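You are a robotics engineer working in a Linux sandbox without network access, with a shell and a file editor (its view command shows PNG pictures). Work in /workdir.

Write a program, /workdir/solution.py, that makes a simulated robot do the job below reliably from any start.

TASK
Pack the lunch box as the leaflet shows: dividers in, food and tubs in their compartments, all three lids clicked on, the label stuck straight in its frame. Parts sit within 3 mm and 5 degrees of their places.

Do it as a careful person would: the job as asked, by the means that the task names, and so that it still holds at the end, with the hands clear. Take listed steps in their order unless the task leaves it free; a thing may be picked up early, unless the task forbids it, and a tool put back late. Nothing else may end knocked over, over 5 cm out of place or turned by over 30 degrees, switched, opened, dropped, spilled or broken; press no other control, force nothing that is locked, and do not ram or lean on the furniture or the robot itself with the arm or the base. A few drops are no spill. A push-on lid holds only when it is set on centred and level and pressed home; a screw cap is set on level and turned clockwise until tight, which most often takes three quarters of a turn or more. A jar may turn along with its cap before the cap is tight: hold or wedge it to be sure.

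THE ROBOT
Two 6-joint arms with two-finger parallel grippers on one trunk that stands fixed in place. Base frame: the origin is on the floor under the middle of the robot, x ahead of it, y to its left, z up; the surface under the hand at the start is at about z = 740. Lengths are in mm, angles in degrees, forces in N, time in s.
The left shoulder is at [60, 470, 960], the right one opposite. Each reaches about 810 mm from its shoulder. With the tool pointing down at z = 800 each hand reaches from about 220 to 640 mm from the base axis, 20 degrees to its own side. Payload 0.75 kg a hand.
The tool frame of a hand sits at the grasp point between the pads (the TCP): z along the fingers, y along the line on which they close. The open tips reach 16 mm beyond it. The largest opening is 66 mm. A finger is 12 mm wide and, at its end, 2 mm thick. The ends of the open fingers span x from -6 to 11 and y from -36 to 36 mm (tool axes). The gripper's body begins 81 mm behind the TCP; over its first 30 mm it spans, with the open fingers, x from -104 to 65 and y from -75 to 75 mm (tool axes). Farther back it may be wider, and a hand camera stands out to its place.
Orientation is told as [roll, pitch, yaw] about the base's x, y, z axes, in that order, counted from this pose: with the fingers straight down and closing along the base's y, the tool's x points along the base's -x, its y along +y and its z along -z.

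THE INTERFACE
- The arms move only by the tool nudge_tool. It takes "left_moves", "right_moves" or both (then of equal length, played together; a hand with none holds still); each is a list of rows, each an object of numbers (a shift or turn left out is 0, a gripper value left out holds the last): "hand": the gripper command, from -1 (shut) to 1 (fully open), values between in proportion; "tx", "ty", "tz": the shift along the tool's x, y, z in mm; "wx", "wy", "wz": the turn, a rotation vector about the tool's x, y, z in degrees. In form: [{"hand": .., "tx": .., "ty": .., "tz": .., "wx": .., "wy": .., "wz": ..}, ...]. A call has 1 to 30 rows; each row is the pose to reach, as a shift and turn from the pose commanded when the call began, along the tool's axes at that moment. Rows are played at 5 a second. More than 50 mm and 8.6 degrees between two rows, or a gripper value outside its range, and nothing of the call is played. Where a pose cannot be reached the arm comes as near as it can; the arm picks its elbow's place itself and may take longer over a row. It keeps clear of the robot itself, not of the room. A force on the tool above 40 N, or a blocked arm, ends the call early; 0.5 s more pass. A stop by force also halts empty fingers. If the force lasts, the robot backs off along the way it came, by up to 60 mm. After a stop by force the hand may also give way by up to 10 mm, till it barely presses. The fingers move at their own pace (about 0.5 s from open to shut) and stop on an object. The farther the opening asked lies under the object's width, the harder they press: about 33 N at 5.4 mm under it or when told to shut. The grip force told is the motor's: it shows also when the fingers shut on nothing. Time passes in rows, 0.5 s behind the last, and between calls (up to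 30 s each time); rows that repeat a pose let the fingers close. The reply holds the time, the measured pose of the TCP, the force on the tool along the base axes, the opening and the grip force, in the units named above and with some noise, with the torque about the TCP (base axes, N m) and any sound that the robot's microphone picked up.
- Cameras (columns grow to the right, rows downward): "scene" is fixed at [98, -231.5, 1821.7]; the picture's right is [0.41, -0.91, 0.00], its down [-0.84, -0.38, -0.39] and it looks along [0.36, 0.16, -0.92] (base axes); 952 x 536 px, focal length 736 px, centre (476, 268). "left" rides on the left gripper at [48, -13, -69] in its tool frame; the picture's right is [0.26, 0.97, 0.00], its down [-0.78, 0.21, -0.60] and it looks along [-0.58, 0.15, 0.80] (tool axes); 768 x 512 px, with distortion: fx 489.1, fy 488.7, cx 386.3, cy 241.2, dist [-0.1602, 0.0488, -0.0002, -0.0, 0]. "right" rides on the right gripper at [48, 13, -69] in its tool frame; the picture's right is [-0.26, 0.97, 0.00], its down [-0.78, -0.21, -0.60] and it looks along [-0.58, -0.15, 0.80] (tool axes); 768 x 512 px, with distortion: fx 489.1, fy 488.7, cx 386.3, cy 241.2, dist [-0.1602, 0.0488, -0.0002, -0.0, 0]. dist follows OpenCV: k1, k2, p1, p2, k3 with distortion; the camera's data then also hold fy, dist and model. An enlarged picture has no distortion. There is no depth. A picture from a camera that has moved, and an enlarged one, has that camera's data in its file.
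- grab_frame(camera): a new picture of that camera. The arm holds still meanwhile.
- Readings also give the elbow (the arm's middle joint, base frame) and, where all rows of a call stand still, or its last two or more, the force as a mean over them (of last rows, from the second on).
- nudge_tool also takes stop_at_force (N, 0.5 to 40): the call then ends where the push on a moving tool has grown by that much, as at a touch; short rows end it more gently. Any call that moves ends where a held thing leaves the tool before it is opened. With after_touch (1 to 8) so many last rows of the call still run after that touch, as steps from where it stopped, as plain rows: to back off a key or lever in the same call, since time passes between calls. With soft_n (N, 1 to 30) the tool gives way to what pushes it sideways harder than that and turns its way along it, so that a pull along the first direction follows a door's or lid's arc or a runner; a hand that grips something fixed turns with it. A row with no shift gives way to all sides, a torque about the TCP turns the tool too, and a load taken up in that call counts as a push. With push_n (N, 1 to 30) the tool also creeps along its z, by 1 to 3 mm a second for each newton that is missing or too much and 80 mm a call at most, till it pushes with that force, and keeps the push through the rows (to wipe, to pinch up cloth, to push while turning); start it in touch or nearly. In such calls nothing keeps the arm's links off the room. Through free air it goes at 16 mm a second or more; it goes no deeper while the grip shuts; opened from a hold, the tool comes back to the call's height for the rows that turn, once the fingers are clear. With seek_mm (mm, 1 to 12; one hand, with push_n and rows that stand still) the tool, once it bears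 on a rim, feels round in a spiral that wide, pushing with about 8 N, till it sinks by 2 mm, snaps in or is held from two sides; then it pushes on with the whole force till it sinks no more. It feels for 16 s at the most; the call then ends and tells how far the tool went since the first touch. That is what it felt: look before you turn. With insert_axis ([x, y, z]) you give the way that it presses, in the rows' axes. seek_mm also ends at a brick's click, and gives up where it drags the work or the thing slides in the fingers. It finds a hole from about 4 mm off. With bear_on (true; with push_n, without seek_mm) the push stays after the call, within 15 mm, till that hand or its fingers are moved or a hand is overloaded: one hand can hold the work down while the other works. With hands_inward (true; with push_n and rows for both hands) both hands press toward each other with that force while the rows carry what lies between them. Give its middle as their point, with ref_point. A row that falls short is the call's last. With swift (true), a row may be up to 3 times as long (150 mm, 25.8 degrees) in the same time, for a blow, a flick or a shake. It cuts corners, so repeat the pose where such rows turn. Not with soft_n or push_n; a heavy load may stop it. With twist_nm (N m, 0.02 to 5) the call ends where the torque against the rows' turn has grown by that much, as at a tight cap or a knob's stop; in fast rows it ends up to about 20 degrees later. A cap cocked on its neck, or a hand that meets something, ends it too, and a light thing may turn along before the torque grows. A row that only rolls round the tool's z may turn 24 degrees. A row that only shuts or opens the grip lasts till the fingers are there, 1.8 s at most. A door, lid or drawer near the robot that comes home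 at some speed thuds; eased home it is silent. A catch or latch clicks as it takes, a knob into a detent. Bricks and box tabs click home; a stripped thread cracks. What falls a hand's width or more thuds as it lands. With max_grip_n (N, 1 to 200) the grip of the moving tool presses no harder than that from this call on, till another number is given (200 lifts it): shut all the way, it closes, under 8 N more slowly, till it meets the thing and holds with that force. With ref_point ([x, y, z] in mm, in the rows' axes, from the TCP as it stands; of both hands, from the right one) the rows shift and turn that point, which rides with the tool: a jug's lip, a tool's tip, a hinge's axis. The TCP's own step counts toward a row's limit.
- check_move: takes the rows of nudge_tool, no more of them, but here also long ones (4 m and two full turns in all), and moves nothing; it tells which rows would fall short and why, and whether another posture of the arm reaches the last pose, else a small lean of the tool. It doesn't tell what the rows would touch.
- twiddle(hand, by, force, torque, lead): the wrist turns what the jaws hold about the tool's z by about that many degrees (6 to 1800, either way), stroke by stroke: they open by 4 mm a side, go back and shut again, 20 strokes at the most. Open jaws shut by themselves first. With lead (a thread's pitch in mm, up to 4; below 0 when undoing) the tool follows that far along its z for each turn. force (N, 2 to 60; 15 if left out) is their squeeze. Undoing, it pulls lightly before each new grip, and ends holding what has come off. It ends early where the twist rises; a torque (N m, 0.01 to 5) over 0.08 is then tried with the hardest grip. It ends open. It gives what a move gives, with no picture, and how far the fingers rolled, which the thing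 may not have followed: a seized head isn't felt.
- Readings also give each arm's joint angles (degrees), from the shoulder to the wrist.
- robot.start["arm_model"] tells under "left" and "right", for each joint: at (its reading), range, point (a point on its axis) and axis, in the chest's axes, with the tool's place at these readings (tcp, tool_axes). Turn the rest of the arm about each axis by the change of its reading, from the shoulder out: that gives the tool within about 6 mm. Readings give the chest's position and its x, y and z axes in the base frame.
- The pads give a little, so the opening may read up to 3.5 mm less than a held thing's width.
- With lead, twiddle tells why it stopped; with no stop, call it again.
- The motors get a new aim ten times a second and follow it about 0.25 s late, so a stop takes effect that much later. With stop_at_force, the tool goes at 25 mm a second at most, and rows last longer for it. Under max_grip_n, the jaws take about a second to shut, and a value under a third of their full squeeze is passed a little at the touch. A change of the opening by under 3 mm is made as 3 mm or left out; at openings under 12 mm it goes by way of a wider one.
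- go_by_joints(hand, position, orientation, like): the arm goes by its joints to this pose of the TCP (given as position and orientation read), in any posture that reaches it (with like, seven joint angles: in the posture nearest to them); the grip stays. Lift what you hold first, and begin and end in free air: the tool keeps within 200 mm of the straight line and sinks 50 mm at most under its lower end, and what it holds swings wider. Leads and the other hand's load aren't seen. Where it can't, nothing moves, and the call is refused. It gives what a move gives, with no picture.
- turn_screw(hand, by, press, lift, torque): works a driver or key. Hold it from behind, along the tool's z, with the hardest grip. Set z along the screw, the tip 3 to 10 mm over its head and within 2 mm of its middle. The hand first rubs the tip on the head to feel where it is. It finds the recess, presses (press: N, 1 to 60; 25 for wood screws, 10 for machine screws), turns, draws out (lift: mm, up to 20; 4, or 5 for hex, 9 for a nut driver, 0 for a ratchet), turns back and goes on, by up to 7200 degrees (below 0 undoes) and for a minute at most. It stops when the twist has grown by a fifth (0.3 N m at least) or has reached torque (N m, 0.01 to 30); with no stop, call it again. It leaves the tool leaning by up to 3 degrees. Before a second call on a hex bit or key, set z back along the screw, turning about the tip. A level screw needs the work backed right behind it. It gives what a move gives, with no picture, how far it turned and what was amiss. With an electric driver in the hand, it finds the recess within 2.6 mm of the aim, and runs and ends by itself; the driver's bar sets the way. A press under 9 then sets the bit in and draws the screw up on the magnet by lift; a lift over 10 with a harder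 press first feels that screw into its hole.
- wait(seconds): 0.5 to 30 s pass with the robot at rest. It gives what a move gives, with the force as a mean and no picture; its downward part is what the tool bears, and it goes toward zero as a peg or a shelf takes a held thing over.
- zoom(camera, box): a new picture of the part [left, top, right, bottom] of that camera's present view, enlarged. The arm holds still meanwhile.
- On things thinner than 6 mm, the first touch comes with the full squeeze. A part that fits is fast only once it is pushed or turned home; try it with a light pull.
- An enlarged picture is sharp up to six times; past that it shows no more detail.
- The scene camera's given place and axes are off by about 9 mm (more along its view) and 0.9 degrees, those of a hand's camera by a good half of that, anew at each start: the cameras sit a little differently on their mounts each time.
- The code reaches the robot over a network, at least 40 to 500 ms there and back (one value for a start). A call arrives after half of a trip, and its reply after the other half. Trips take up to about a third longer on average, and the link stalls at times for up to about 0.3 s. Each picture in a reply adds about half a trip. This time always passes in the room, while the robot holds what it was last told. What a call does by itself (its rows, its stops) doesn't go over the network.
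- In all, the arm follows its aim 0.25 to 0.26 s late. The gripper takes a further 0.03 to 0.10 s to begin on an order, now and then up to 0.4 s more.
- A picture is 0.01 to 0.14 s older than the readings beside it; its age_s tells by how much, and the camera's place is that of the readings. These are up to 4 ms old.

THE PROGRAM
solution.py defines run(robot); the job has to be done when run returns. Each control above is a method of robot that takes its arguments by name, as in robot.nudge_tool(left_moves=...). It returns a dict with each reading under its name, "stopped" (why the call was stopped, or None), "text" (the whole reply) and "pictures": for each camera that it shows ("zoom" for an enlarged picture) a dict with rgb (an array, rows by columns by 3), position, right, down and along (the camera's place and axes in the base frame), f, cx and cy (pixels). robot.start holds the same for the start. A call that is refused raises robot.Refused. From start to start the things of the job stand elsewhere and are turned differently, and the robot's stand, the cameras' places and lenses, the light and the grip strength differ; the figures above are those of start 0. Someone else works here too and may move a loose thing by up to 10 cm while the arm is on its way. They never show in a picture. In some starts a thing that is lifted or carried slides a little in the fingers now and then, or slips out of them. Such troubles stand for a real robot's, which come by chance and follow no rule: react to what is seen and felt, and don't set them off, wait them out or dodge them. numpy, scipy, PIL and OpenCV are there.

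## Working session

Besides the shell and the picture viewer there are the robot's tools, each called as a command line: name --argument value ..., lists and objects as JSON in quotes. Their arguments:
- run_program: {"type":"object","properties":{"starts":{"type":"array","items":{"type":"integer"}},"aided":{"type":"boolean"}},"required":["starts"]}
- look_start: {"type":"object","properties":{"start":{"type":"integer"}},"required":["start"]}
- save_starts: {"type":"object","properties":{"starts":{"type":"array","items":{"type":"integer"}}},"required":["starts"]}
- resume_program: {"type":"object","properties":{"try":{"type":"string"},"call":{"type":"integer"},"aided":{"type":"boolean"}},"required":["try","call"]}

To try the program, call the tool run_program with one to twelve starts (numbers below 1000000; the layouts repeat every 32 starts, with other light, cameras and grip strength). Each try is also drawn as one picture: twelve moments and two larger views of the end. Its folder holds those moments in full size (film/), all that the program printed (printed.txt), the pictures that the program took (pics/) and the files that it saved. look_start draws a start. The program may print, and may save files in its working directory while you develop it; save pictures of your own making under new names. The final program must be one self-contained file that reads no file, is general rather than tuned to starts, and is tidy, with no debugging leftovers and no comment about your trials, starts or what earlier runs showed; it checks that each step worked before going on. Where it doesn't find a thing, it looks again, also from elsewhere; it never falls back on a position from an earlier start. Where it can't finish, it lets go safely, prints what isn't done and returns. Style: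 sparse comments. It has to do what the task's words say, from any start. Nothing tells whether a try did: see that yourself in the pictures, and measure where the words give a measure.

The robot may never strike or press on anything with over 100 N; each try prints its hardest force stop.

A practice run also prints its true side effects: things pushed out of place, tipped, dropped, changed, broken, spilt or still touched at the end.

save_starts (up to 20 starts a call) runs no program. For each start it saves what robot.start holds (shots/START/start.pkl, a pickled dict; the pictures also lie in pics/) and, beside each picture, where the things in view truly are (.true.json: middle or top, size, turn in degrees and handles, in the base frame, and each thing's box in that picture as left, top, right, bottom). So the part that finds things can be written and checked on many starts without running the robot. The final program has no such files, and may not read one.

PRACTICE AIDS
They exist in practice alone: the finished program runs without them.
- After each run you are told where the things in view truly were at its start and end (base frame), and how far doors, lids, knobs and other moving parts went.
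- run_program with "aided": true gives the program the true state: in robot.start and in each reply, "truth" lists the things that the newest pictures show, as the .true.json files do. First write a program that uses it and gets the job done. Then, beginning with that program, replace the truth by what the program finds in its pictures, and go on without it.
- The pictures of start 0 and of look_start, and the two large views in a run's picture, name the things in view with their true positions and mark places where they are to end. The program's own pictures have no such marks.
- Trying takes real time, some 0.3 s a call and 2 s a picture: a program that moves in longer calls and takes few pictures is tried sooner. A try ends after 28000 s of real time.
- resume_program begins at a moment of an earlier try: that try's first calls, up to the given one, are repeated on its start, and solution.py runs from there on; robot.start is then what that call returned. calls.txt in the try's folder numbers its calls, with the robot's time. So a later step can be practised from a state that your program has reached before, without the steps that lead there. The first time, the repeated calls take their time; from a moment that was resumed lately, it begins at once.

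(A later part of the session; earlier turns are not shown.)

```bash
cd /workdir && wc -l src/* && cat dev/build.sh && ls runs | tail -20 && cat src/30_calib.py
```

```text
   300 src/10_core.py
   268 src/20_arm.py
   226 src/30_calib.py
   339 src/40_things.py
   192 src/50_plan.py
   326 src/60_cell.py
   492 src/70_job.py
   346 src/80_lids.py
  2489 total
#!/bin/bash
# build.sh final | build.sh [-r RUN CALL] [extra dev files]
cd /workdir
if [ "$1" = final ]; then cat src/*.py | grep -v -E '^\s*(dbg|checkpoint)\(' > solution.py
else
  cat src/*.py > solution.py
  if [ "$1" = -r ]; then
    python3 -c "
import glob,base64,zlib
f=glob.glob('runs/$2*/cp_$3.pkl')[0]
print('\n_CALL=$3\n_STATE=%r'%base64.b64encode(zlib.compress(open(f,'rb').read())).decode())" >> solution.py || exit 1
    shift 3
  fi
  cat "$@" dev/wrap.py >> solution.py
fi
python3 -m py_compile solution.py
051_start13
051_start18
051_start21
051_start22
051_start24
051_start25
051_start27
051_start30
051_start4
052_start13
053_start13
053_start20
053_start3
053_start7
054_start33
054_start34
054_start35
054_start38
054_start40
054_start41


# ---------------------------------------------------------------- calibration

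BOX = np.array([123.0, 88.5, 50.0])
RIM = rectangle(BOX[0], BOX[1], BOX[2], 12, 4)
RIM_LINE = frame_marks(BOX[0] - 0.3, BOX[1] - 0.3, BOX[2], 12, 4)


def finger_outline():
    """The edges of the open fingers' last 30 mm that the hand's camera sees against the room, in tool axes."""
    parts, y = [], OPENING / 2
    for s in (-1, 1):
        parts.append(segment([-2.15, s * (y + 0.27), 14], [-11.27, s * (y + 2.71), -12], [-1, 0, 0], 2))
        parts.append(segment([0, s * (y + 0.08), 16], [5, s * (y + 0.08), 16.42], [0, 0, 1], 1))
        parts.append(segment([8.88, s * (y + 2.39), 14], [14.18, s * (y + 13.9), -12], [0.3, s, 0], 2))
    return joined(parts)


def signed_distance(mask):
    mask = mask.astype(np.uint8)
    return cv2.distanceTransform(1 - mask, cv2.DIST_L2, 5) - cv2.distanceTransform(mask, cv2.DIST_L2, 5)


def dark_mask(view):
    level = cv2.blur(view.rgb.max(2), (3, 3))
    return cv2.dilate((level < 0.27 * np.percentile(level, 80)).astype(np.uint8), np.ones((5, 5))) > 0


def best_shifts(view, image, outline, reach, turn, count=1):
    """The poses of the camera that best lay an outline on the picture's edges, by trying all."""
    smooth = cv2.GaussianBlur(image, (0, 0), 3.5)
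    clear = cv2.erode((~view.hidden).astype(np.uint8), np.ones((11, 11)), borderValue=0)
    clear[[0, -1]] = clear[:, [0, -1]] = 0
    grad = [cv2.Sobel(smooth, cv2.CV_32F, 1 - k, k) * clear for k in (0, 1)]
    cap = np.percentile(np.hypot(*grad), 98.5)
    shifts = np.array(list(itertools.product(np.arange(-reach, reach + 1, 4), repeat=2)))
    found = []
    for roll, ahead in itertools.product(np.arange(-turn, turn + 0.1, 1.5), np.array([-1.5, 0, 1.5]) * turn):
        pose = view.pose * Pose([0, 0, ahead], rz(roll))
        uv = view.project(outline[0], pose)
        normal = view.edges(image, outline, 1, 0, pose)[2]
        col, row = np.moveaxis(np.clip(np.round(uv + shifts[:, None]), 0, view.size - 1).astype(int), -1, 0)
        score = np.clip(-grad[0][row, col] * normal[:, 0] - grad[1][row, col] * normal[:, 1], -cap / 2, cap).sum(1)
        du, dv = np.degrees(shifts[score.argmax()] / view.f)
        found.append((score.max(), pose * Pose(R=rot([dv, -du, 0]))))
    return [pose for _, pose in sorted(found, key=lambda entry: -entry[0])[:count]]


def fit_camera(view, image, outline, least, reaches, sigma):
    """The camera's pose from known edges: pose, information, points on an edge, points in sight."""
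    start = view.pose
    x, info, hits, in_sight = fit_edges(
        [(view, image, least, lambda y: placed(start * start.nudged(y).inv(), outline))], sigma, reaches)
    return start.nudged(x), info, hits, in_sight


def rim_outline(box, eye):
    """The rim's outer edge, less the sides that are seen from outside and so have no clear edge."""
    rim = placed(box, RIM)
    return rim[:, ((eye - rim[0]) * rim[1]).sum(1) < 0]


def softened(info, shift, turn):
    """A square root of a pose's information, given that the pose itself is only known so well."""
    floor = np.diag(np.repeat([shift, turn], 3) ** 2)
    return np.linalg.cholesky(np.linalg.inv(np.linalg.inv(info + 1e-6 * np.eye(6)) + floor)).T


def table_tint(view, box):
    """The camera's colour cast, from the grey table round the box."""
    points = box(joined(rectangle(BOX[0] + d, BOX[1] + d, 0, 0, 4) for d in (20, 35, 50, 70))[0])
    uv = view.project(points[view.shows(points)])
    colours = np.column_stack([view.sample(view.rgb[..., k], uv) for k in range(3)])
    colours = colours[(colours.max(1) > 0.45 * np.percentile(colours.max(1), 75)) & (colours.min(1) < 245)]
    tints = colours / colours.mean(1, keepdims=True)
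    tint = np.median(tints, 0)
    for _ in range(4):
        distance = np.abs(tints - tint).max(1)
        tint = np.median(tints[distance <= np.percentile(distance, 50)], 0)
    return tint * view.white / np.mean(tint * view.white)


def sight_rim(view, box, reach=0, turn=0.0):
    """Where the camera is if the box stands as given: pose and information, or None."""
    outline, start, best = rim_outline(box, view.pose.p), view.pose, (0, None)
    for guess in best_shifts(view, view.grey, outline, reach, turn, 4) if reach else [start]:
        view.pose = guess
        view.pose = fit_camera(view, view.grey, outline, 3, (12, 6), [6, 6, 6, 1.2, 1.2, 1.2])[0]
        pose, info, hits, in_sight = fit_camera(view, view.grey, outline, 3, (4, 2), [15, 15, 15, 3, 3, 3])
        if hits > max(35, 0.75 * in_sight, best[0]):
            best = (hits, (pose, info))
    view.pose = start
    return best[1]


class Calibration:
    """The arms' errors and the box's pose, from pictures of the box's rim and of the fingers."""
    # For each arm: joint offsets, shift and tilt of its base, shift and turn of its camera.
    ARM_SIGMA = [1.5, 0.4, 0.4, 3, 2, 3] + [1.5, 2, 1.2, 0.3, 0.5] + [6, 6, 6, 0.7, 0.7, 0.7]

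    def __init__(self, arms, box):
        self.arms, self.box = arms, box
        self.first_box = box
        self.x = np.zeros(37)
        self.sightings, self.mounts, self.tints = {}, {}, {}

    @staticmethod
    def parts(arm, x):
        return x[:6], Pose(arm.shoulder + x[6:9], rot([*x[9:11], 0])) * Pose(-arm.shoulder), arm.told_mount.nudged(x[11:])

    def apply(self, x):
        for arm, part in zip(self.arms, (x[:17], x[17:34])):
            arm.calibrated, arm.base, arm.mount = self.parts(arm, part)
            arm.offset = arm.calibrated
        self.box = self.first_box.nudged(np.r_[x[34:36], 0, 0, 0, x[36]])

    def errors(self, x):
        self.apply(x)
        errors = []
        for (arm, _), (q, seen, axes, weight) in self.sightings.items():
            error = seen.to(self.box.inv() * arm.forward(q) * arm.mount)
            errors.append(weight @ np.r_[axes @ error[:3], axes @ error[3:]])
        return np.array(errors + [weight @ seen.to(arm.mount) for arm, (seen, weight) in self.mounts.items()])

    def update(self):
        self.x = solve(lambda x: self.errors(x).ravel(), self.x, 2 * self.ARM_SIGMA + [20, 20, 2], scale=3.0)[0]
        self.apply(self.x)

    def see_fingers(self, arm, pictures):
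        """The fingers are what stays dark in all pictures."""
        view, outline = View(pictures[0], arm.told_mount), finger_outline()
        level = np.max([picture["rgb"].max(2) for picture in pictures], 0).astype(np.float32)
        cut = 0.55 * np.percentile(level, 80)
        distance, sigma = signed_distance(cv2.blur(level, (3, 3)) < cut), [6, 6, 6, 0.7, 0.7, 0.7]
        x = np.zeros(6)
        for scale in (40.0, 10.0, 3.0):
            x = solve(lambda y: view.sample(distance, view.project(outline[0], arm.told_mount.nudged(y)), 0) / scale,
                      x, sigma, scale=1.0, rounds=8)[0]
        view.pose = arm.told_mount.nudged(x)
        pose, info, hits, _ = fit_camera(view, -np.minimum(level, 1.25 * cut), outline, 4, (5, 3, 2), sigma)
        if hits < 0.7 * outline.shape[1]:
            raise Failed("the %s hand's camera doesn't make out the fingers" % arm.side)
        self.mounts[arm] = (pose, softened(info, 0.1, 0.07))

    def see_box(self, arm, key, q, picture, reach, turn):
        view = View(picture, arm.forward(q) * arm.mount)
        view.hidden = dark_mask(view)
        seen = sight_rim(view, self.box, reach, turn)
        self.sightings.pop((arm, key), None)
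        if seen:
            self.tints[arm, key] = table_tint(View(picture, seen[0]), self.box)
            self.sightings[arm, key] = (q, self.box.inv() * seen[0], self.box.R, softened(4 * seen[1], 0.25, 0.08))

    def fit(self, arm, shots):
        """Returns how many of the pictures agree with the result."""
        self.see_fingers(arm, [picture for _, picture in shots])
        self.update()
        for reach, turn in ((108, 7.5), (40, 3.0), (0, 0)):
            for key, (q, picture) in enumerate(shots):
                self.see_box(arm, key, q, picture, reach, turn)
            self.update()
        tints = sorted((tint for key, tint in self.tints.items() if key[0] is arm), key=lambda tint: tint[0] / tint[2])
        arm.white = tints[len(tints) // 3] if tints else arm.white
        errors = np.linalg.norm(self.errors(self.x), axis=1)
        return sum(key[0] is arm and error < 12 for key, error in zip(self.sightings, errors))

    def stations(self, arm, count):
        """Postures that show the box and between them tell most about the arm."""
        def camera(q, x):
            offset, base, mount = self.parts(arm, x)
            return base * arm.told(q + offset) * mount

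        options, target = [], self.box.p + UP * 40
        outward = bearing(target - arm.shoulder)
        for turn, pitch, roll, distance in itertools.product((-120, -80, -40, 0, 40, 80, 120), (-35, -15, 5, 25),
                                                             (-22, 0, 22), (230, 300, 380, 450)):
            R = rz(outward + turn) @ ry(pitch) @ rx(roll) @ DOWNWARD
            sight = R @ arm.told_mount.R @ unit([0, -0.2, 1])
            tool = Pose(target - distance * sight - R @ arm.told_mount.p, R)
            q = arm.joints(tool, None, 20, 12)
            if q is None or q[4] < 25 or tool.p[2] < TABLE + 150 or tool.p[0] > self.box.p[0] + 90:
                continue
            if sight[2] > -0.56 or norm(tool.p[:2] - arm.shoulder[:2]) < 200:
                continue
            eye = camera(q, np.zeros(17))
            J = np.column_stack([eye.to(camera(q, step)) / 0.01 for step in 0.01 * np.eye(17)])
            options.append((q, J * np.repeat([1, 4], 3)[:, None] * 230 / distance))
        info, chosen = np.diag(1 / np.square(self.ARM_SIGMA)), []
        for _ in range(min(count, len(options))):
            best = max(range(len(options)), key=lambda k: np.linalg.slogdet(info + options[k][1].T @ options[k][1])[1])
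            q, J = options.pop(best)
            info += J.T @ J
            chosen.append(q)
        return sorted(chosen, key=lambda q: q[5])

    def run(self, arm, count=7):
        shots = []
        for q in self.stations(arm, count):
            arm.swing(q, gap=OPENING)
            if not shots:
                arm.feel_play()
            arm.relax()
            picture = arm.picture()
            shots.append((arm.q, picture))
        return self.fit(arm, shots) >= count - 2


def find_box(view):
    """The box in a wide view: an evenly bright rectangle of its size with darker ground all round."""
    step = 3.0
    top, seen, grid = view.flat(view.grey, (430, -100), (330, 480), TABLE + BOX[2], step)
    top = np.log(top + 5)
    ground = np.median(top[seen & (top > np.percentile(top[seen], 45))])
    rough = np.abs(top - cv2.medianBlur(top, 5))
    top = np.clip(top - ground, -0.1, 0.45)
    offsets = np.stack(np.meshgrid(*[np.arange(-56, 57) * step] * 2, 0, indexing="ij"), -1)[:, :, 0]
    best = (-np.inf, None)
    for yaw in range(-135, 45, 3):
        beyond = (np.abs(offsets @ rz(yaw))[..., :2] - BOX[:2]).max(-1)
        inner, band, outer = (np.float32(m / m.sum()) for m in
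                              (beyond < -25, (beyond < 0) & (beyond >= -9), (beyond > 3) & (beyond < 20)))
        score = cv2.filter2D(top, -1, (inner + band) / 2 - outer) - 12 * cv2.filter2D(rough, -1, inner)
        if score.max() > best[0]:
            best = (score.max(), standing(*grid.reshape(-1, 3)[score.argmax(), :2], TABLE, yaw))
    return best[1] if best[0] > 0.05 else None
```

```bash
cd /workdir && cat src/10_core.py src/20_arm.py
```

```text
"""Packs the lunch box: dividers, food, tubs, three lids and the label."""
import copy
import functools
import itertools

import cv2
import numpy as np
from scipy.ndimage import gaussian_filter1d, map_coordinates, maximum_filter1d

TABLE = 740.0
UP = np.array([0.0, 0.0, 1.0])
DOWNWARD = np.diag([-1.0, 1.0, -1.0])


class Failed(Exception):
    pass


class Stuck(Failed):
    """No hand gets at a thing."""


class Mishap(Failed):
    """A step went wrong in a way that a new look and a new try may mend."""


class OutOfReach(Mishap):
    def __init__(self, arm):
        super().__init__("the %s hand can't reach its place" % arm.side)


def unit(v):
    v = np.asarray(v, float)
    return v / (np.linalg.norm(v, axis=-1, keepdims=True) + 1e-12)


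def norm(v):
    return float(np.linalg.norm(v))


def wrap(angle, period=360.0):
    return (angle + period / 2) % period - period / 2


def rot(vector):
    """Rotation matrix of a rotation vector in degrees."""
    return cv2.Rodrigues(np.radians(np.asarray(vector, float)))[0]


def rotvec(R):
    sine = np.array([R[2, 1] - R[1, 2], R[0, 2] - R[2, 0], R[1, 0] - R[0, 1]]) / 2
    angle = np.arctan2(norm(sine), (np.trace(R) - 1) / 2)
    if angle > 3.0:
        return np.degrees(cv2.Rodrigues(np.ascontiguousarray(R))[0].ravel())
    return np.degrees(angle) * unit(sine)


def rx(angle):
    return rot([angle, 0, 0])


def ry(angle):
    return rot([0, angle, 0])


def rz(angle):
    return rot([0, 0, angle])


def bearing(v):
    return float(np.degrees(np.arctan2(v[1], v[0])))


def heading(angle):
    return np.array([np.cos(np.radians(angle)), np.sin(np.radians(angle)), 0.0])


class Pose:
    def __init__(self, p=(0, 0, 0), R=np.eye(3)):
        self.p, self.R = np.array(p, float), np.array(R, float)

    def __mul__(self, other):
        return Pose(self.p + self.R @ other.p, self.R @ other.R)

    def __call__(self, points):
        return np.asarray(points, float) @ self.R.T + self.p

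    def inv(self):
        return Pose(-self.R.T @ self.p, self.R.T)

    def shifted(self, shift):
        return Pose(self.p + shift, self.R)

    def up(self, height):
        return self.shifted(UP * height)

    def nudged(self, x):
        """Shifted by x[:3] and turned about its own origin by x[3:], in the outer axes."""
        return Pose(self.p + x[:3], rot(x[3:6]) @ self.R)

    def to(self, other):
        return np.r_[other.p - self.p, rotvec(other.R @ self.R.T)]

    def toward(self, other, part):
        return self.nudged(self.to(other) * part)

    @property
    def yaw(self):
        return bearing(self.R[:, 0])

    @property
    def tilt(self):
        return float(np.degrees(np.arccos(np.clip(self.R[2, 2], -1, 1))))


def standing(x, y, z, yaw=0.0):
    return Pose([x, y, z], rz(yaw))


def solve(residual, x, sigma, mean=None, scale=None, rounds=4):
    """Gauss-Newton with a Gaussian prior and, given a scale, Cauchy weights. Returns x and the data's information."""
    x = np.array(x, float)
    mean = np.zeros(len(x)) if mean is None else mean
    prior = 1 / np.asarray(sigma, float) ** 2
    for _ in range(rounds):
        r = residual(x)
        J = np.column_stack([(residual(x + step) - r) / 0.01 for step in 0.01 * np.eye(len(x))])
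        dx = np.zeros(len(x))
        for _ in range(1 if scale is None else 4):
            w = np.ones(len(r)) if scale is None else 1 / (1 + ((r + J @ dx) / scale) ** 2)
            info = J.T @ (J * w[:, None])
            dx = -np.linalg.solve(info + np.diag(prior), J.T @ (w * r) + prior * (x - mean))
        x += dx
        if np.abs(dx).max() < 0.02:
            break
    return x, info


# ---------------------------------------------------------------- pictures

def told_pose(picture):
    u, _, vt = np.linalg.svd(np.array([picture["right"], picture["down"], picture["along"]], float).T)
    return Pose(picture["position"], u @ vt)


class View:
    """A picture with the calibrated pose of its camera."""

    def __init__(self, picture, pose, white=(1, 1, 1)):
        self.pose, self.white = pose, np.array(white, float)
        self.rgb = picture["rgb"].astype(np.float32) / np.float32(white)
        self.f = np.array([picture["f"], picture.get("fy", picture["f"])], float)
        self.centre = np.array([picture["cx"], picture["cy"]], float)
        self.dist = np.array(picture.get("dist", np.zeros(5)), float)
        self.size = np.array(self.rgb.shape[1::-1])
        self.grey = self.rgb.mean(2)
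        self.hidden = np.zeros(self.grey.shape, bool)
        self.brightness = self.table_brightness()

    def table_brightness(self):
        rgb = self.rgb[::4, ::4].reshape(-1, 3)
        level = rgb.mean(1)
        plain = (np.ptp(rgb, axis=1) < 0.15 * level) & (level > 0.5 * np.percentile(level, 85))
        return float(np.percentile(level[plain], 40)) if plain.sum() > 50 else float(np.percentile(level, 70))

    def hide(self, points, margin=3):
        """Marks what a convex body covers."""
        ahead = (points - self.pose.p) @ self.pose.R[:, 2] > 5
        if ahead.sum() > 2:
            hull = cv2.convexHull(np.int32(np.clip(np.round(self.project(points[ahead])), -9000, 9000)))
            cv2.fillConvexPoly(self.hidden.view(np.uint8), hull, 1)
            cv2.polylines(self.hidden.view(np.uint8), [hull], True, 1, int(2 * margin) + 1)

    def warp(self, r2):
        return 1 + r2 * (self.dist[0] + r2 * (self.dist[1] + r2 * self.dist[4]))

    def project(self, points, pose=None):
        pose = pose or self.pose
        local = (np.asarray(points, float) - pose.p) @ pose.R
        xy = local[..., :2] / np.maximum(local[..., 2:], 1.0)
        return xy * self.warp(np.minimum((xy ** 2).sum(-1, keepdims=True), 2.0)) * self.f + self.centre

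    def rays(self, uv):
        seen = xy = (np.asarray(uv, float) - self.centre) / self.f
        for _ in range(10):
            xy = seen / self.warp((xy ** 2).sum(-1, keepdims=True))
        return unit(np.concatenate([xy, np.ones_like(xy[..., :1])], -1) @ self.pose.R.T)

    def on_level(self, uv, z):
        rays = self.rays(uv)
        return self.pose.p + rays * (z - self.pose.p[2]) / np.minimum(rays[..., 2:], -0.05)

    def sample(self, image, uv, outside=np.nan):
        return map_coordinates(image, [uv[..., 1], uv[..., 0]], order=1, cval=outside)

    def shows(self, points, margin=3):
        uv = self.project(points)
        inside = ((uv >= margin) & (uv < self.size - 1 - margin)).all(-1)
        col, row = np.moveaxis(np.clip(np.round(uv), 0, self.size - 1).astype(int), -1, 0)
        return inside & ~self.hidden[row, col]

    def pixels_per_mm(self, point):
        return self.f[0] / max((point - self.pose.p) @ self.pose.R[:, 2], 20.0)

    def ridges(self, width, point, rest=0.0):
        """A copy that shows what is brighter than its ground and, near a point, narrower than this, and a share of the rest."""
        view, size = copy.copy(self), 2 * int(width * self.pixels_per_mm(point) / 2) + 1
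        smooth = cv2.GaussianBlur(self.rgb, (0, 0), 0.8) + 10
        ground = cv2.morphologyEx(smooth, cv2.MORPH_OPEN, cv2.getStructuringElement(cv2.MORPH_ELLIPSE, (size, size)))
        view.rgb, view.brightness = np.log(smooth / ground) + rest * np.log(ground), 0.3
        view.grey = view.rgb.mean(2)
        return view

    def flat(self, image, centre, half, z, step):
        """The image as seen from above on the level z; rows run along x, columns along y."""
        xs, ys = (c + np.arange(-h, h + step / 2, step) for c, h in zip(centre, np.broadcast_to(half, 2)))
        grid = np.stack(np.broadcast_arrays(xs[:, None], ys[None], z), -1)
        blur = step * self.pixels_per_mm(grid[len(xs) // 2, len(ys) // 2]) / 2.5
        if blur > 0.6:
            image = cv2.GaussianBlur(image, (0, 0), blur)
        top = cv2.remap(image, self.project(grid).astype(np.float32), None, cv2.INTER_LINEAR,
                        borderMode=cv2.BORDER_REPLICATE)
        return top, self.shows(grid, 1), grid

    def edges(self, image, outline, reach, least, pose=None):
        """Where the image falls, going outward, within reach pixels of each point of an outline."""
        points, outward, along = outline
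        uv = self.project(points, pose)
        tangent = unit(self.project(points + 0.3 * along, pose) - uv)
        normal = tangent[:, ::-1] * [1, -1]
        normal *= np.where(((self.project(points + 0.3 * outward, pose) - uv) * normal).sum(1) < 0, -1, 1)[:, None]
        offsets = np.arange(-reach - 3, reach + 3.01, 0.5)
        line = uv[:, None] + offsets[None, :, None] * normal[:, None]
        profile = self.sample(image, line)
        unseen = np.isnan(profile) | (self.sample(self.hidden.view(np.uint8), line, 1) > 0)
        fall = -2 * gaussian_filter1d(np.nan_to_num(profile), 1.5, axis=1, order=1)
        unseen = maximum_filter1d(unseen, 11, axis=1)
        fall[unseen] = 0
        peak = (fall > np.roll(fall, 1, 1)) & (fall >= np.roll(fall, -1, 1)) & (np.abs(offsets) <= reach)
        best = np.clip((fall * peak * (1 - 0.5 * (offsets / (reach + 1)) ** 2)).argmax(1), 1, len(offsets) - 2)
        k = np.arange(len(best))
        a, b, c = fall[k, best - 1], fall[k, best], fall[k, best + 1]
        found = peak[k, best] & (b > least) & (a > 0) & (c > 0)
        offset = offsets[best] + np.clip(0.25 * (a - c) / np.minimum(a - 2 * b + c, -1e-9), -0.5, 0.5)
        return found, uv + offset[:, None] * normal, normal, ~unseen[:, len(offsets) // 2]


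def segment(start, end, outward, step):
    start, end = np.array(start, float), np.array(end, float)
    n = max(2, int(norm(end - start) / step) + 1)
    return np.stack([np.linspace(start, end, n), np.tile(outward, (n, 1)), np.tile(unit(end - start), (n, 1))])


def joined(parts):
    return np.concatenate(list(parts), 1)


def rectangle(a, b, z, corner, step):
    return joined([segment([corner - a, s * b, z], [a - corner, s * b, z], [0, s, 0], step) for s in (1, -1)]
                  + [segment([s * a, corner - b, z], [s * a, b - corner, z], [s, 0, 0], step) for s in (1, -1)])


def frame_marks(a, b, z, corner=2, step=2):
    """Both edges of a bright line round a rectangle."""
    inner = rectangle(a - 2.4, b - 2.4, z, corner, step)
    inner[1] *= -1
    return joined([rectangle(a, b, z, corner, step), inner])


def circle(radius, z, n=60):
    outward = np.array([heading(a) for a in np.arange(n) * 360 / n])
    return np.stack([outward * radius + UP * z, outward, np.cross(UP, outward)])


def placed(pose, outline):
    return np.stack([pose(outline[0]), outline[1] @ pose.R.T, outline[2] @ pose.R.T])


def fit_edges(parts, sigma, reaches, x=None, slack=0.6):
    """Fits parameters so that outlines meet the edges in pictures.

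    Each part is (view, image, least step, outline as a function of the parameters). Returns the parameters,
    their information, how many points lie on an edge and how many are in sight.
    """
    x = np.zeros(len(sigma)) if x is None else x
    info, hits, in_sight = np.zeros((len(x), len(x))), 0, 0
    for reach in reaches:
        marks = [view.edges(image, outline(x), reach, least) for view, image, least, outline in parts]
        scale = max(slack, reach / 5)

        def residual(y):
            return np.concatenate([((part[0].project(part[3](y)[0][ok]) - uv[ok]) * normal[ok]).sum(1)
                                   for part, (ok, uv, normal, _) in zip(parts, marks)]) / scale

        in_sight = sum(int(mark[3].sum()) for mark in marks)
        if sum(mark[0].sum() for mark in marks) < 4:
            return x, 0 * info, 0, in_sight
        x, info = solve(residual, x, sigma, scale=1.0, rounds=2)
        hits = int((np.abs(residual(x)) < 2).sum())
    return x, info, hits, in_sight


# ---------------------------------------------------------------- arms

JOINTS = [0, 1, 3, 4, 5, 6]
# Half the play that friction leaves between a joint and its command, in degrees.
PLAY = np.array([0.27, 0.7, 0.48, 0.08, 0.18, 0.38])
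# The share of it that a joint has to be led by while the others move too.
LEAD = np.array([0.9, 1.0, 0.72, 1.0, 1.0, 1.0])
# The joints' stiffness in N m a degree.
STIFFNESS = np.array([0.75, 4.6, 4.0, 0.4, 0.65, 0.3])
READY = np.array([-15.0, -25.0, 113.0, 0.0, 92.0, 0.0])
ASIDE = READY - [40, 0, 0, 0, 0, 0]
OPENING = 66.0


class Arm:
    """One arm. Poses are true ones unless called told; joint angles are as read."""

    def __init__(self, robot, side):
        self.robot, self.side = robot, side
        model = robot.start["arm_model"][side]
        points = np.array(model["point"], float)
        self.sense = 1 if model["axis"][0][2] > 0 else -1
        self.shoulder = points[1] + np.round(robot.start["chest position"])
        self.upper, self.fore = norm(points[3] - points[1]), norm(points[5] - points[3])
        self.hand = norm(model["tcp"] - points[5])
        elbow = points[3] - points[1]
        self.crook = np.degrees(np.arctan2(elbow @ heading(self.sense * model["at"][0]), elbow[2])) - model["at"][1]
        self.limits = np.array(model["range"], float)[JOINTS]
        self.offset = self.calibrated = np.zeros(6)
        self.base = Pose()
        self.snaps = 0
        self.read(robot.start)
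        self.command = self.sent = self.q.copy()
        self.told_mount = self.told(self.q).inv() * told_pose(robot.start["pictures"][side])
        self.mount = self.told_mount
        self.play = PLAY.copy()
        self.white = np.ones(3)
        self.gap = OPENING

    def told(self, q):
        swing = rz(self.sense * q[0])
        fore = swing @ ry(q[1] + q[2])
        R = fore @ rz(self.sense * q[3]) @ ry(q[4]) @ rz(self.sense * q[5])
        upper = swing @ ry(q[1] + self.crook)
        return Pose(self.shoulder + self.upper * upper[:, 2] + self.fore * fore[:, 2] + self.hand * R[:, 2], R)

    def told_joints(self, pose, near):
        """The joint angles nearest to near, and by how far the wrist stays inside the arm's reach."""
        wrist = pose.p - self.hand * pose.R[:, 2] - self.shoulder
        span = norm(wrist)
        spare = self.upper + self.fore - span
        span = np.clip(span, 50, self.upper + self.fore - 0.01)
        lift = np.degrees(np.arccos((self.upper ** 2 + span ** 2 - self.fore ** 2) / (2 * self.upper * span)))
        bend = np.degrees(np.arccos((span ** 2 - self.upper ** 2 - self.fore ** 2) / (2 * self.upper * self.fore)))
        swing = bearing(wrist)
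        shoulder = np.degrees(np.arctan2(norm(wrist[:2]), wrist[2])) - lift - self.crook
        elbow = bend + self.crook
        M = (rz(swing) @ ry(shoulder + elbow)).T @ pose.R
        options = []
        for s in (1, -1):
            roll = bearing(s * M[:2, 2])
            pitch = s * np.degrees(np.arccos(np.clip(M[2, 2], -1, 1)))
            spin = bearing(((rz(roll) @ ry(pitch)).T @ M)[:, 0])
            options.append(np.array([self.sense * swing, shoulder, elbow, self.sense * roll, pitch, self.sense * spin]))
        return min(options, key=lambda q: abs(wrap(q[3] - near[3]))), spare

    def forward(self, q):
        return self.base * self.told(q + self.offset)

    def joints(self, pose, near=None, spare=8.0, margin=4.0):
        """Joint angles for a pose, or None where it is out of reach."""
        q, left = self.told_joints(self.base.inv() * pose, np.zeros(6) if near is None else near)
        q = q - self.offset
        inside = (q > self.limits[:, 0] + margin) & (q < self.limits[:, 1] - margin)
        return q if left >= spare and inside.all() else None

    def read(self, reply):
        roll, pitch, yaw = reply[self.side + "_orientation"]
        pose = Pose(reply[self.side + "_position"], rz(yaw) @ ry(pitch) @ rx(roll) @ DOWNWARD)
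        angles = np.array(reply[self.side + "_joint angles"], float)[JOINTS]
        self.q = self.told_joints(pose, angles)[0] if abs(angles[4]) > 8 else angles
        self.width = reply[self.side + "_width"]
        self.force = np.array(reply[self.side + "_ft_force"], float)
        self.snaps += "snap" in str(reply.get("heard"))
        self.reply = reply

    @property
    def pose(self):
        return self.forward(self.q)

    def play_at(self, q):
        """The shoulder's friction grows with its load."""
        wrist = self.upper * np.sin(np.radians(q[1] + self.crook)) + self.fore * np.sin(np.radians(q[1] + q[2]))
        return self.play * [1, 0.2 + 0.8 * abs(wrist) / 450, 1, 1, 1, 1]

    def send(self, commands, gap=None, **options):
        """Plays joint commands as rows. Returns whether all were played."""
        if gap is not None:
            self.gap = gap
        steps, last = [], self.command
        for command in commands:
            change = self.told(last).to(self.told(command))
            n = int(max(norm(change[:3]) / 45, norm(change[3:]) / 8)) + 1
            steps += [last + (command - last) * k / n for k in range(1, n + 1)]
            last = command
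        over = next((k for k, q in enumerate(steps) if q[4] * self.command[4] < 0), None)
        if over is None:
            return self.play_rows(steps, gap, options)
        bent = [k for k, q in enumerate(steps) if abs(q[4]) > 8]
        before = max([k for k in bent if k < over], default=-1)
        after = min([k for k in bent if k >= over], default=len(steps) - 1)
        return (self.play_rows(steps[:before + 1], gap, options) and self.flip_wrist(steps[before + 1:after + 1])
                and self.send(steps[after + 1:], gap, **options))

    def flip_wrist(self, steps):
        """Passes the stretched wrist, where rows don't say which way it shall bend."""
        q, pose = steps[-1], self.told(steps[-1])
        M = pose.R @ DOWNWARD
        angles = np.degrees([np.arctan2(M[2, 1], M[2, 2]), -np.arcsin(M[2, 0]), np.arctan2(M[1, 0], M[0, 0])])
        try:
            self.read(self.robot.go_by_joints(hand=self.side, position=pose.p.tolist(), orientation=angles.tolist(),
                                              like=np.insert(q, 2, 0.0).tolist()))
        except self.robot.Refused:
            self.play_rows(steps, None, {})
        done = not self.reply["stopped"] and np.abs(self.q - q).max() < 20
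        self.command = q.copy() if done else self.q.copy()
        return done

    def play_rows(self, steps, gap, options):
        for first in range(0, len(steps), 30):
            base, rows = self.told(self.command).inv(), []
            for command in steps[first:first + 30]:
                step = base * self.told(command)
                row = dict(zip(("tx", "ty", "tz", "wx", "wy", "wz"), map(float, np.r_[step.p, rotvec(step.R)])))
                rows.append(row if gap is None else dict(row, hand=float(np.clip(2 * gap / OPENING - 1, -1, 1))))
            reply = self.robot.nudge_tool(**{self.side + "_moves": rows}, **options)
            self.read(reply)
            if reply["stopped"] or "out of reach" in reply["text"]:
                self.command = self.q.copy()
                return False
            self.command = self.sent = steps[first:first + 30][-1].copy()
        return True

    def track(self, path, gap=None, free=True, **options):
        """Follows joint angles, leading each joint by its play. In free air the lead is checked against the readings."""
        lead, last, commands = self.command - self.q, self.q, []
        lead = np.clip(lead, -self.play_at(last), self.play_at(last))
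        for q in path:
            lead = lead + (np.sign(q - last) * LEAD * self.play_at(q) - lead) * np.minimum(1, np.abs(q - last) / 0.06)
            commands.append(q + lead)
            last = q
        start = self.q
        done = self.send(commands, gap, **options)
        if done and free:
            play, lag = self.play_at(self.q), self.command - self.q
            sliding = (np.abs(self.q - start) > 0.1) & (np.abs(lead) > 0.9 * LEAD * play)
            self.command = self.q + np.where(sliding, (lag + lead) / 2, np.clip(lag, -1.2 * play, 1.2 * play))
        return done

    def line(self, goal, speed=120.0, near=None):
        """Joint angles along a straight line, from here or from the posture near, easing in and out."""
        path, near = [], self.q if near is None else near
        start = self.forward(near)
        change = start.to(goal)
        for part in eased(max(norm(change[:3]) / speed, norm(change[3:]) / (speed / 4))):
            near = self.joints(start.nudged(change * part), near, 0.5 if part > 0.999 else -3.0, 0.0)
            if near is None:
                raise OutOfReach(self)
            path.append(near)
        return path

    def go(self, *goals, speed=120.0, gap=None, **options):
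        path = []
        for goal in goals:
            path += self.line(goal, speed, path[-1] if path else None)
        return self.track(path, gap, **options)

    def arc(self, start, end, lift=0.0):
        """Joint angles along a way by the joints, on which the shoulder lifts by some degrees."""
        seconds = max(norm(self.forward(start).p - self.forward(end).p) / 200, np.abs(end - start).max() / 38, lift / 8)
        hump = lift * np.array([0, -1, 0, 0, 1, 0])
        return [start + (end - start) * part + hump * np.sin(np.pi * min(part, 1)) ** 0.6 for part in eased(seconds)]

    def swing(self, q, gap=None):
        return self.track(self.arc(self.q, q), gap)

    def settle(self, goal, within=0.8, point=(0, 0, 0), height=1.2, turn=0.8, patience=10):
        """Corrects in free air until a point of the tool is where the goal has it; the demands ease with each try.

        Joints that have arrived are left in the middle of their play, where they keep still.
        """
        target = self.joints(goal, self.q, 0.5, 0.0)
        if target is None:
            raise OutOfReach(self)
        stuck = np.zeros(6)
        for k in range(patience + 9):
            start, play, at = self.q, self.play_at(self.q), self.pose(point)
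            error, slack = goal(point) - at, 1 + 0.07 * k + 0.2 * max(0, k - patience)
            if max(norm(error[:2]) / within, abs(error[2]) / height, norm(self.pose.to(goal)[3:]) / turn) <= slack:
                return
            J = np.column_stack([(self.forward(start + step)(point) - at) / 0.01 for step in 0.01 * np.eye(6)])
            miss = target - start
            miss[3:] *= np.abs(miss[3:]) > 0.6 * turn
            rest = error - J @ miss
            miss[:3] += np.linalg.solve(J[:, :3].T @ J[:, :3] + 2 * np.eye(3), J[:, :3].T @ rest)
            effect = np.linalg.norm(J * np.array([1 / within, 1 / within, 1 / height])[:, None], axis=0)
            sense = np.sign(miss) * (np.abs(miss) * np.maximum(effect, 1 / turn) > 0.4)
            lead = np.maximum(sense * (self.command - start) + 0.25 * play * (stuck == sense), 0.6 * play)
            if not self.send([start + 0.8 * miss * np.abs(sense) + sense * np.minimum(lead, 2.2 * play)]):
                raise Mishap("the %s hand was stopped" % self.side)
            stuck = sense * (sense * (self.q - start) < 0.3 * np.abs(miss))

    def rest(self, goal, within, point, height, turn, patience):
        """Settles and lets the joints go slack, unless that keeps moving the tool off again."""
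        for attempt in range(4):
            self.settle(goal, within, point, height, turn, patience)
            before = self.pose(point)
            if attempt < 3:
                self.relax()
            error = goal(point) - self.pose(point)
            if norm(self.pose(point) - before) < 1 or max(norm(error[:2]) / within, abs(error[2]) / height) < 1.5:
                return

    def pressing(self, q, point, force):
        """The command under which a point of the tool, held up in the posture q, pushes straight down with this force."""
        lever = np.array([self.forward(q)(point)[2] - self.forward(q + step)(point)[2] for step in 0.01 * np.eye(6)])
        lever = np.degrees(lever / 0.01) / 1000
        return q + force * lever / STIFFNESS + self.play_at(q) * np.clip(lever / 0.03, -1, 1)

    def feel_play(self):
        """Measures the joints' play by moving them to and fro."""
        home, lags = self.command.copy(), []
        for sense in (1, -1, 1):
            goal = home + sense * 2.0 * np.array([1, -1, 1, 1, -1, 1])
            self.send([self.command + (goal - self.command) * part for part in np.linspace(0.1, 1, 10)])
            lags.append(self.command - self.q)
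        first = (lags[0] + lags[2]) / 2
        felt = np.abs(first - lags[1]) / 2 / (self.play_at(self.q) / self.play)
        self.play = np.clip((felt + PLAY) / 2, 0.6 * PLAY, 1.3 * PLAY)
        self.command = self.command - (first + lags[1]) / 2

    def set_gap(self, gap, force=200.0, slack=True):
        """Opens or shuts the fingers. Unless its joints go slack first, the arm creeps on toward its command."""
        if slack:
            self.relax()
        self.send([self.command], gap, max_grip_n=force)
        return self.width

    def relax(self):
        self.send([self.q.copy()])

    def picture(self):
        picture = self.robot.grab_frame(camera=self.side)["pictures"][self.side]
        if abs(self.q[4]) > 8:
            self.q = self.told_joints(told_pose(picture) * self.told_mount.inv(), self.q)[0]
        return picture


def eased(seconds):
    """Parts of a way, one a row, for a move that would take this long at its top speed."""
    if seconds <= 0.2:
        return np.array([1.0]) if seconds < 0.05 else np.array([0.7, 1.0])
    ramp = [0.3, 0.65] if seconds > 0.6 else [0.5]
    tail = [0.7, 0.42, 0.2, 0.07] if seconds > 0.6 else [0.5, 0.15]
    steps = np.array(ramp + [1.0] * max(0, int(np.ceil(5 * seconds - sum(ramp) - sum(tail)))) + tail)
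    return np.cumsum(steps) / steps.sum()
```

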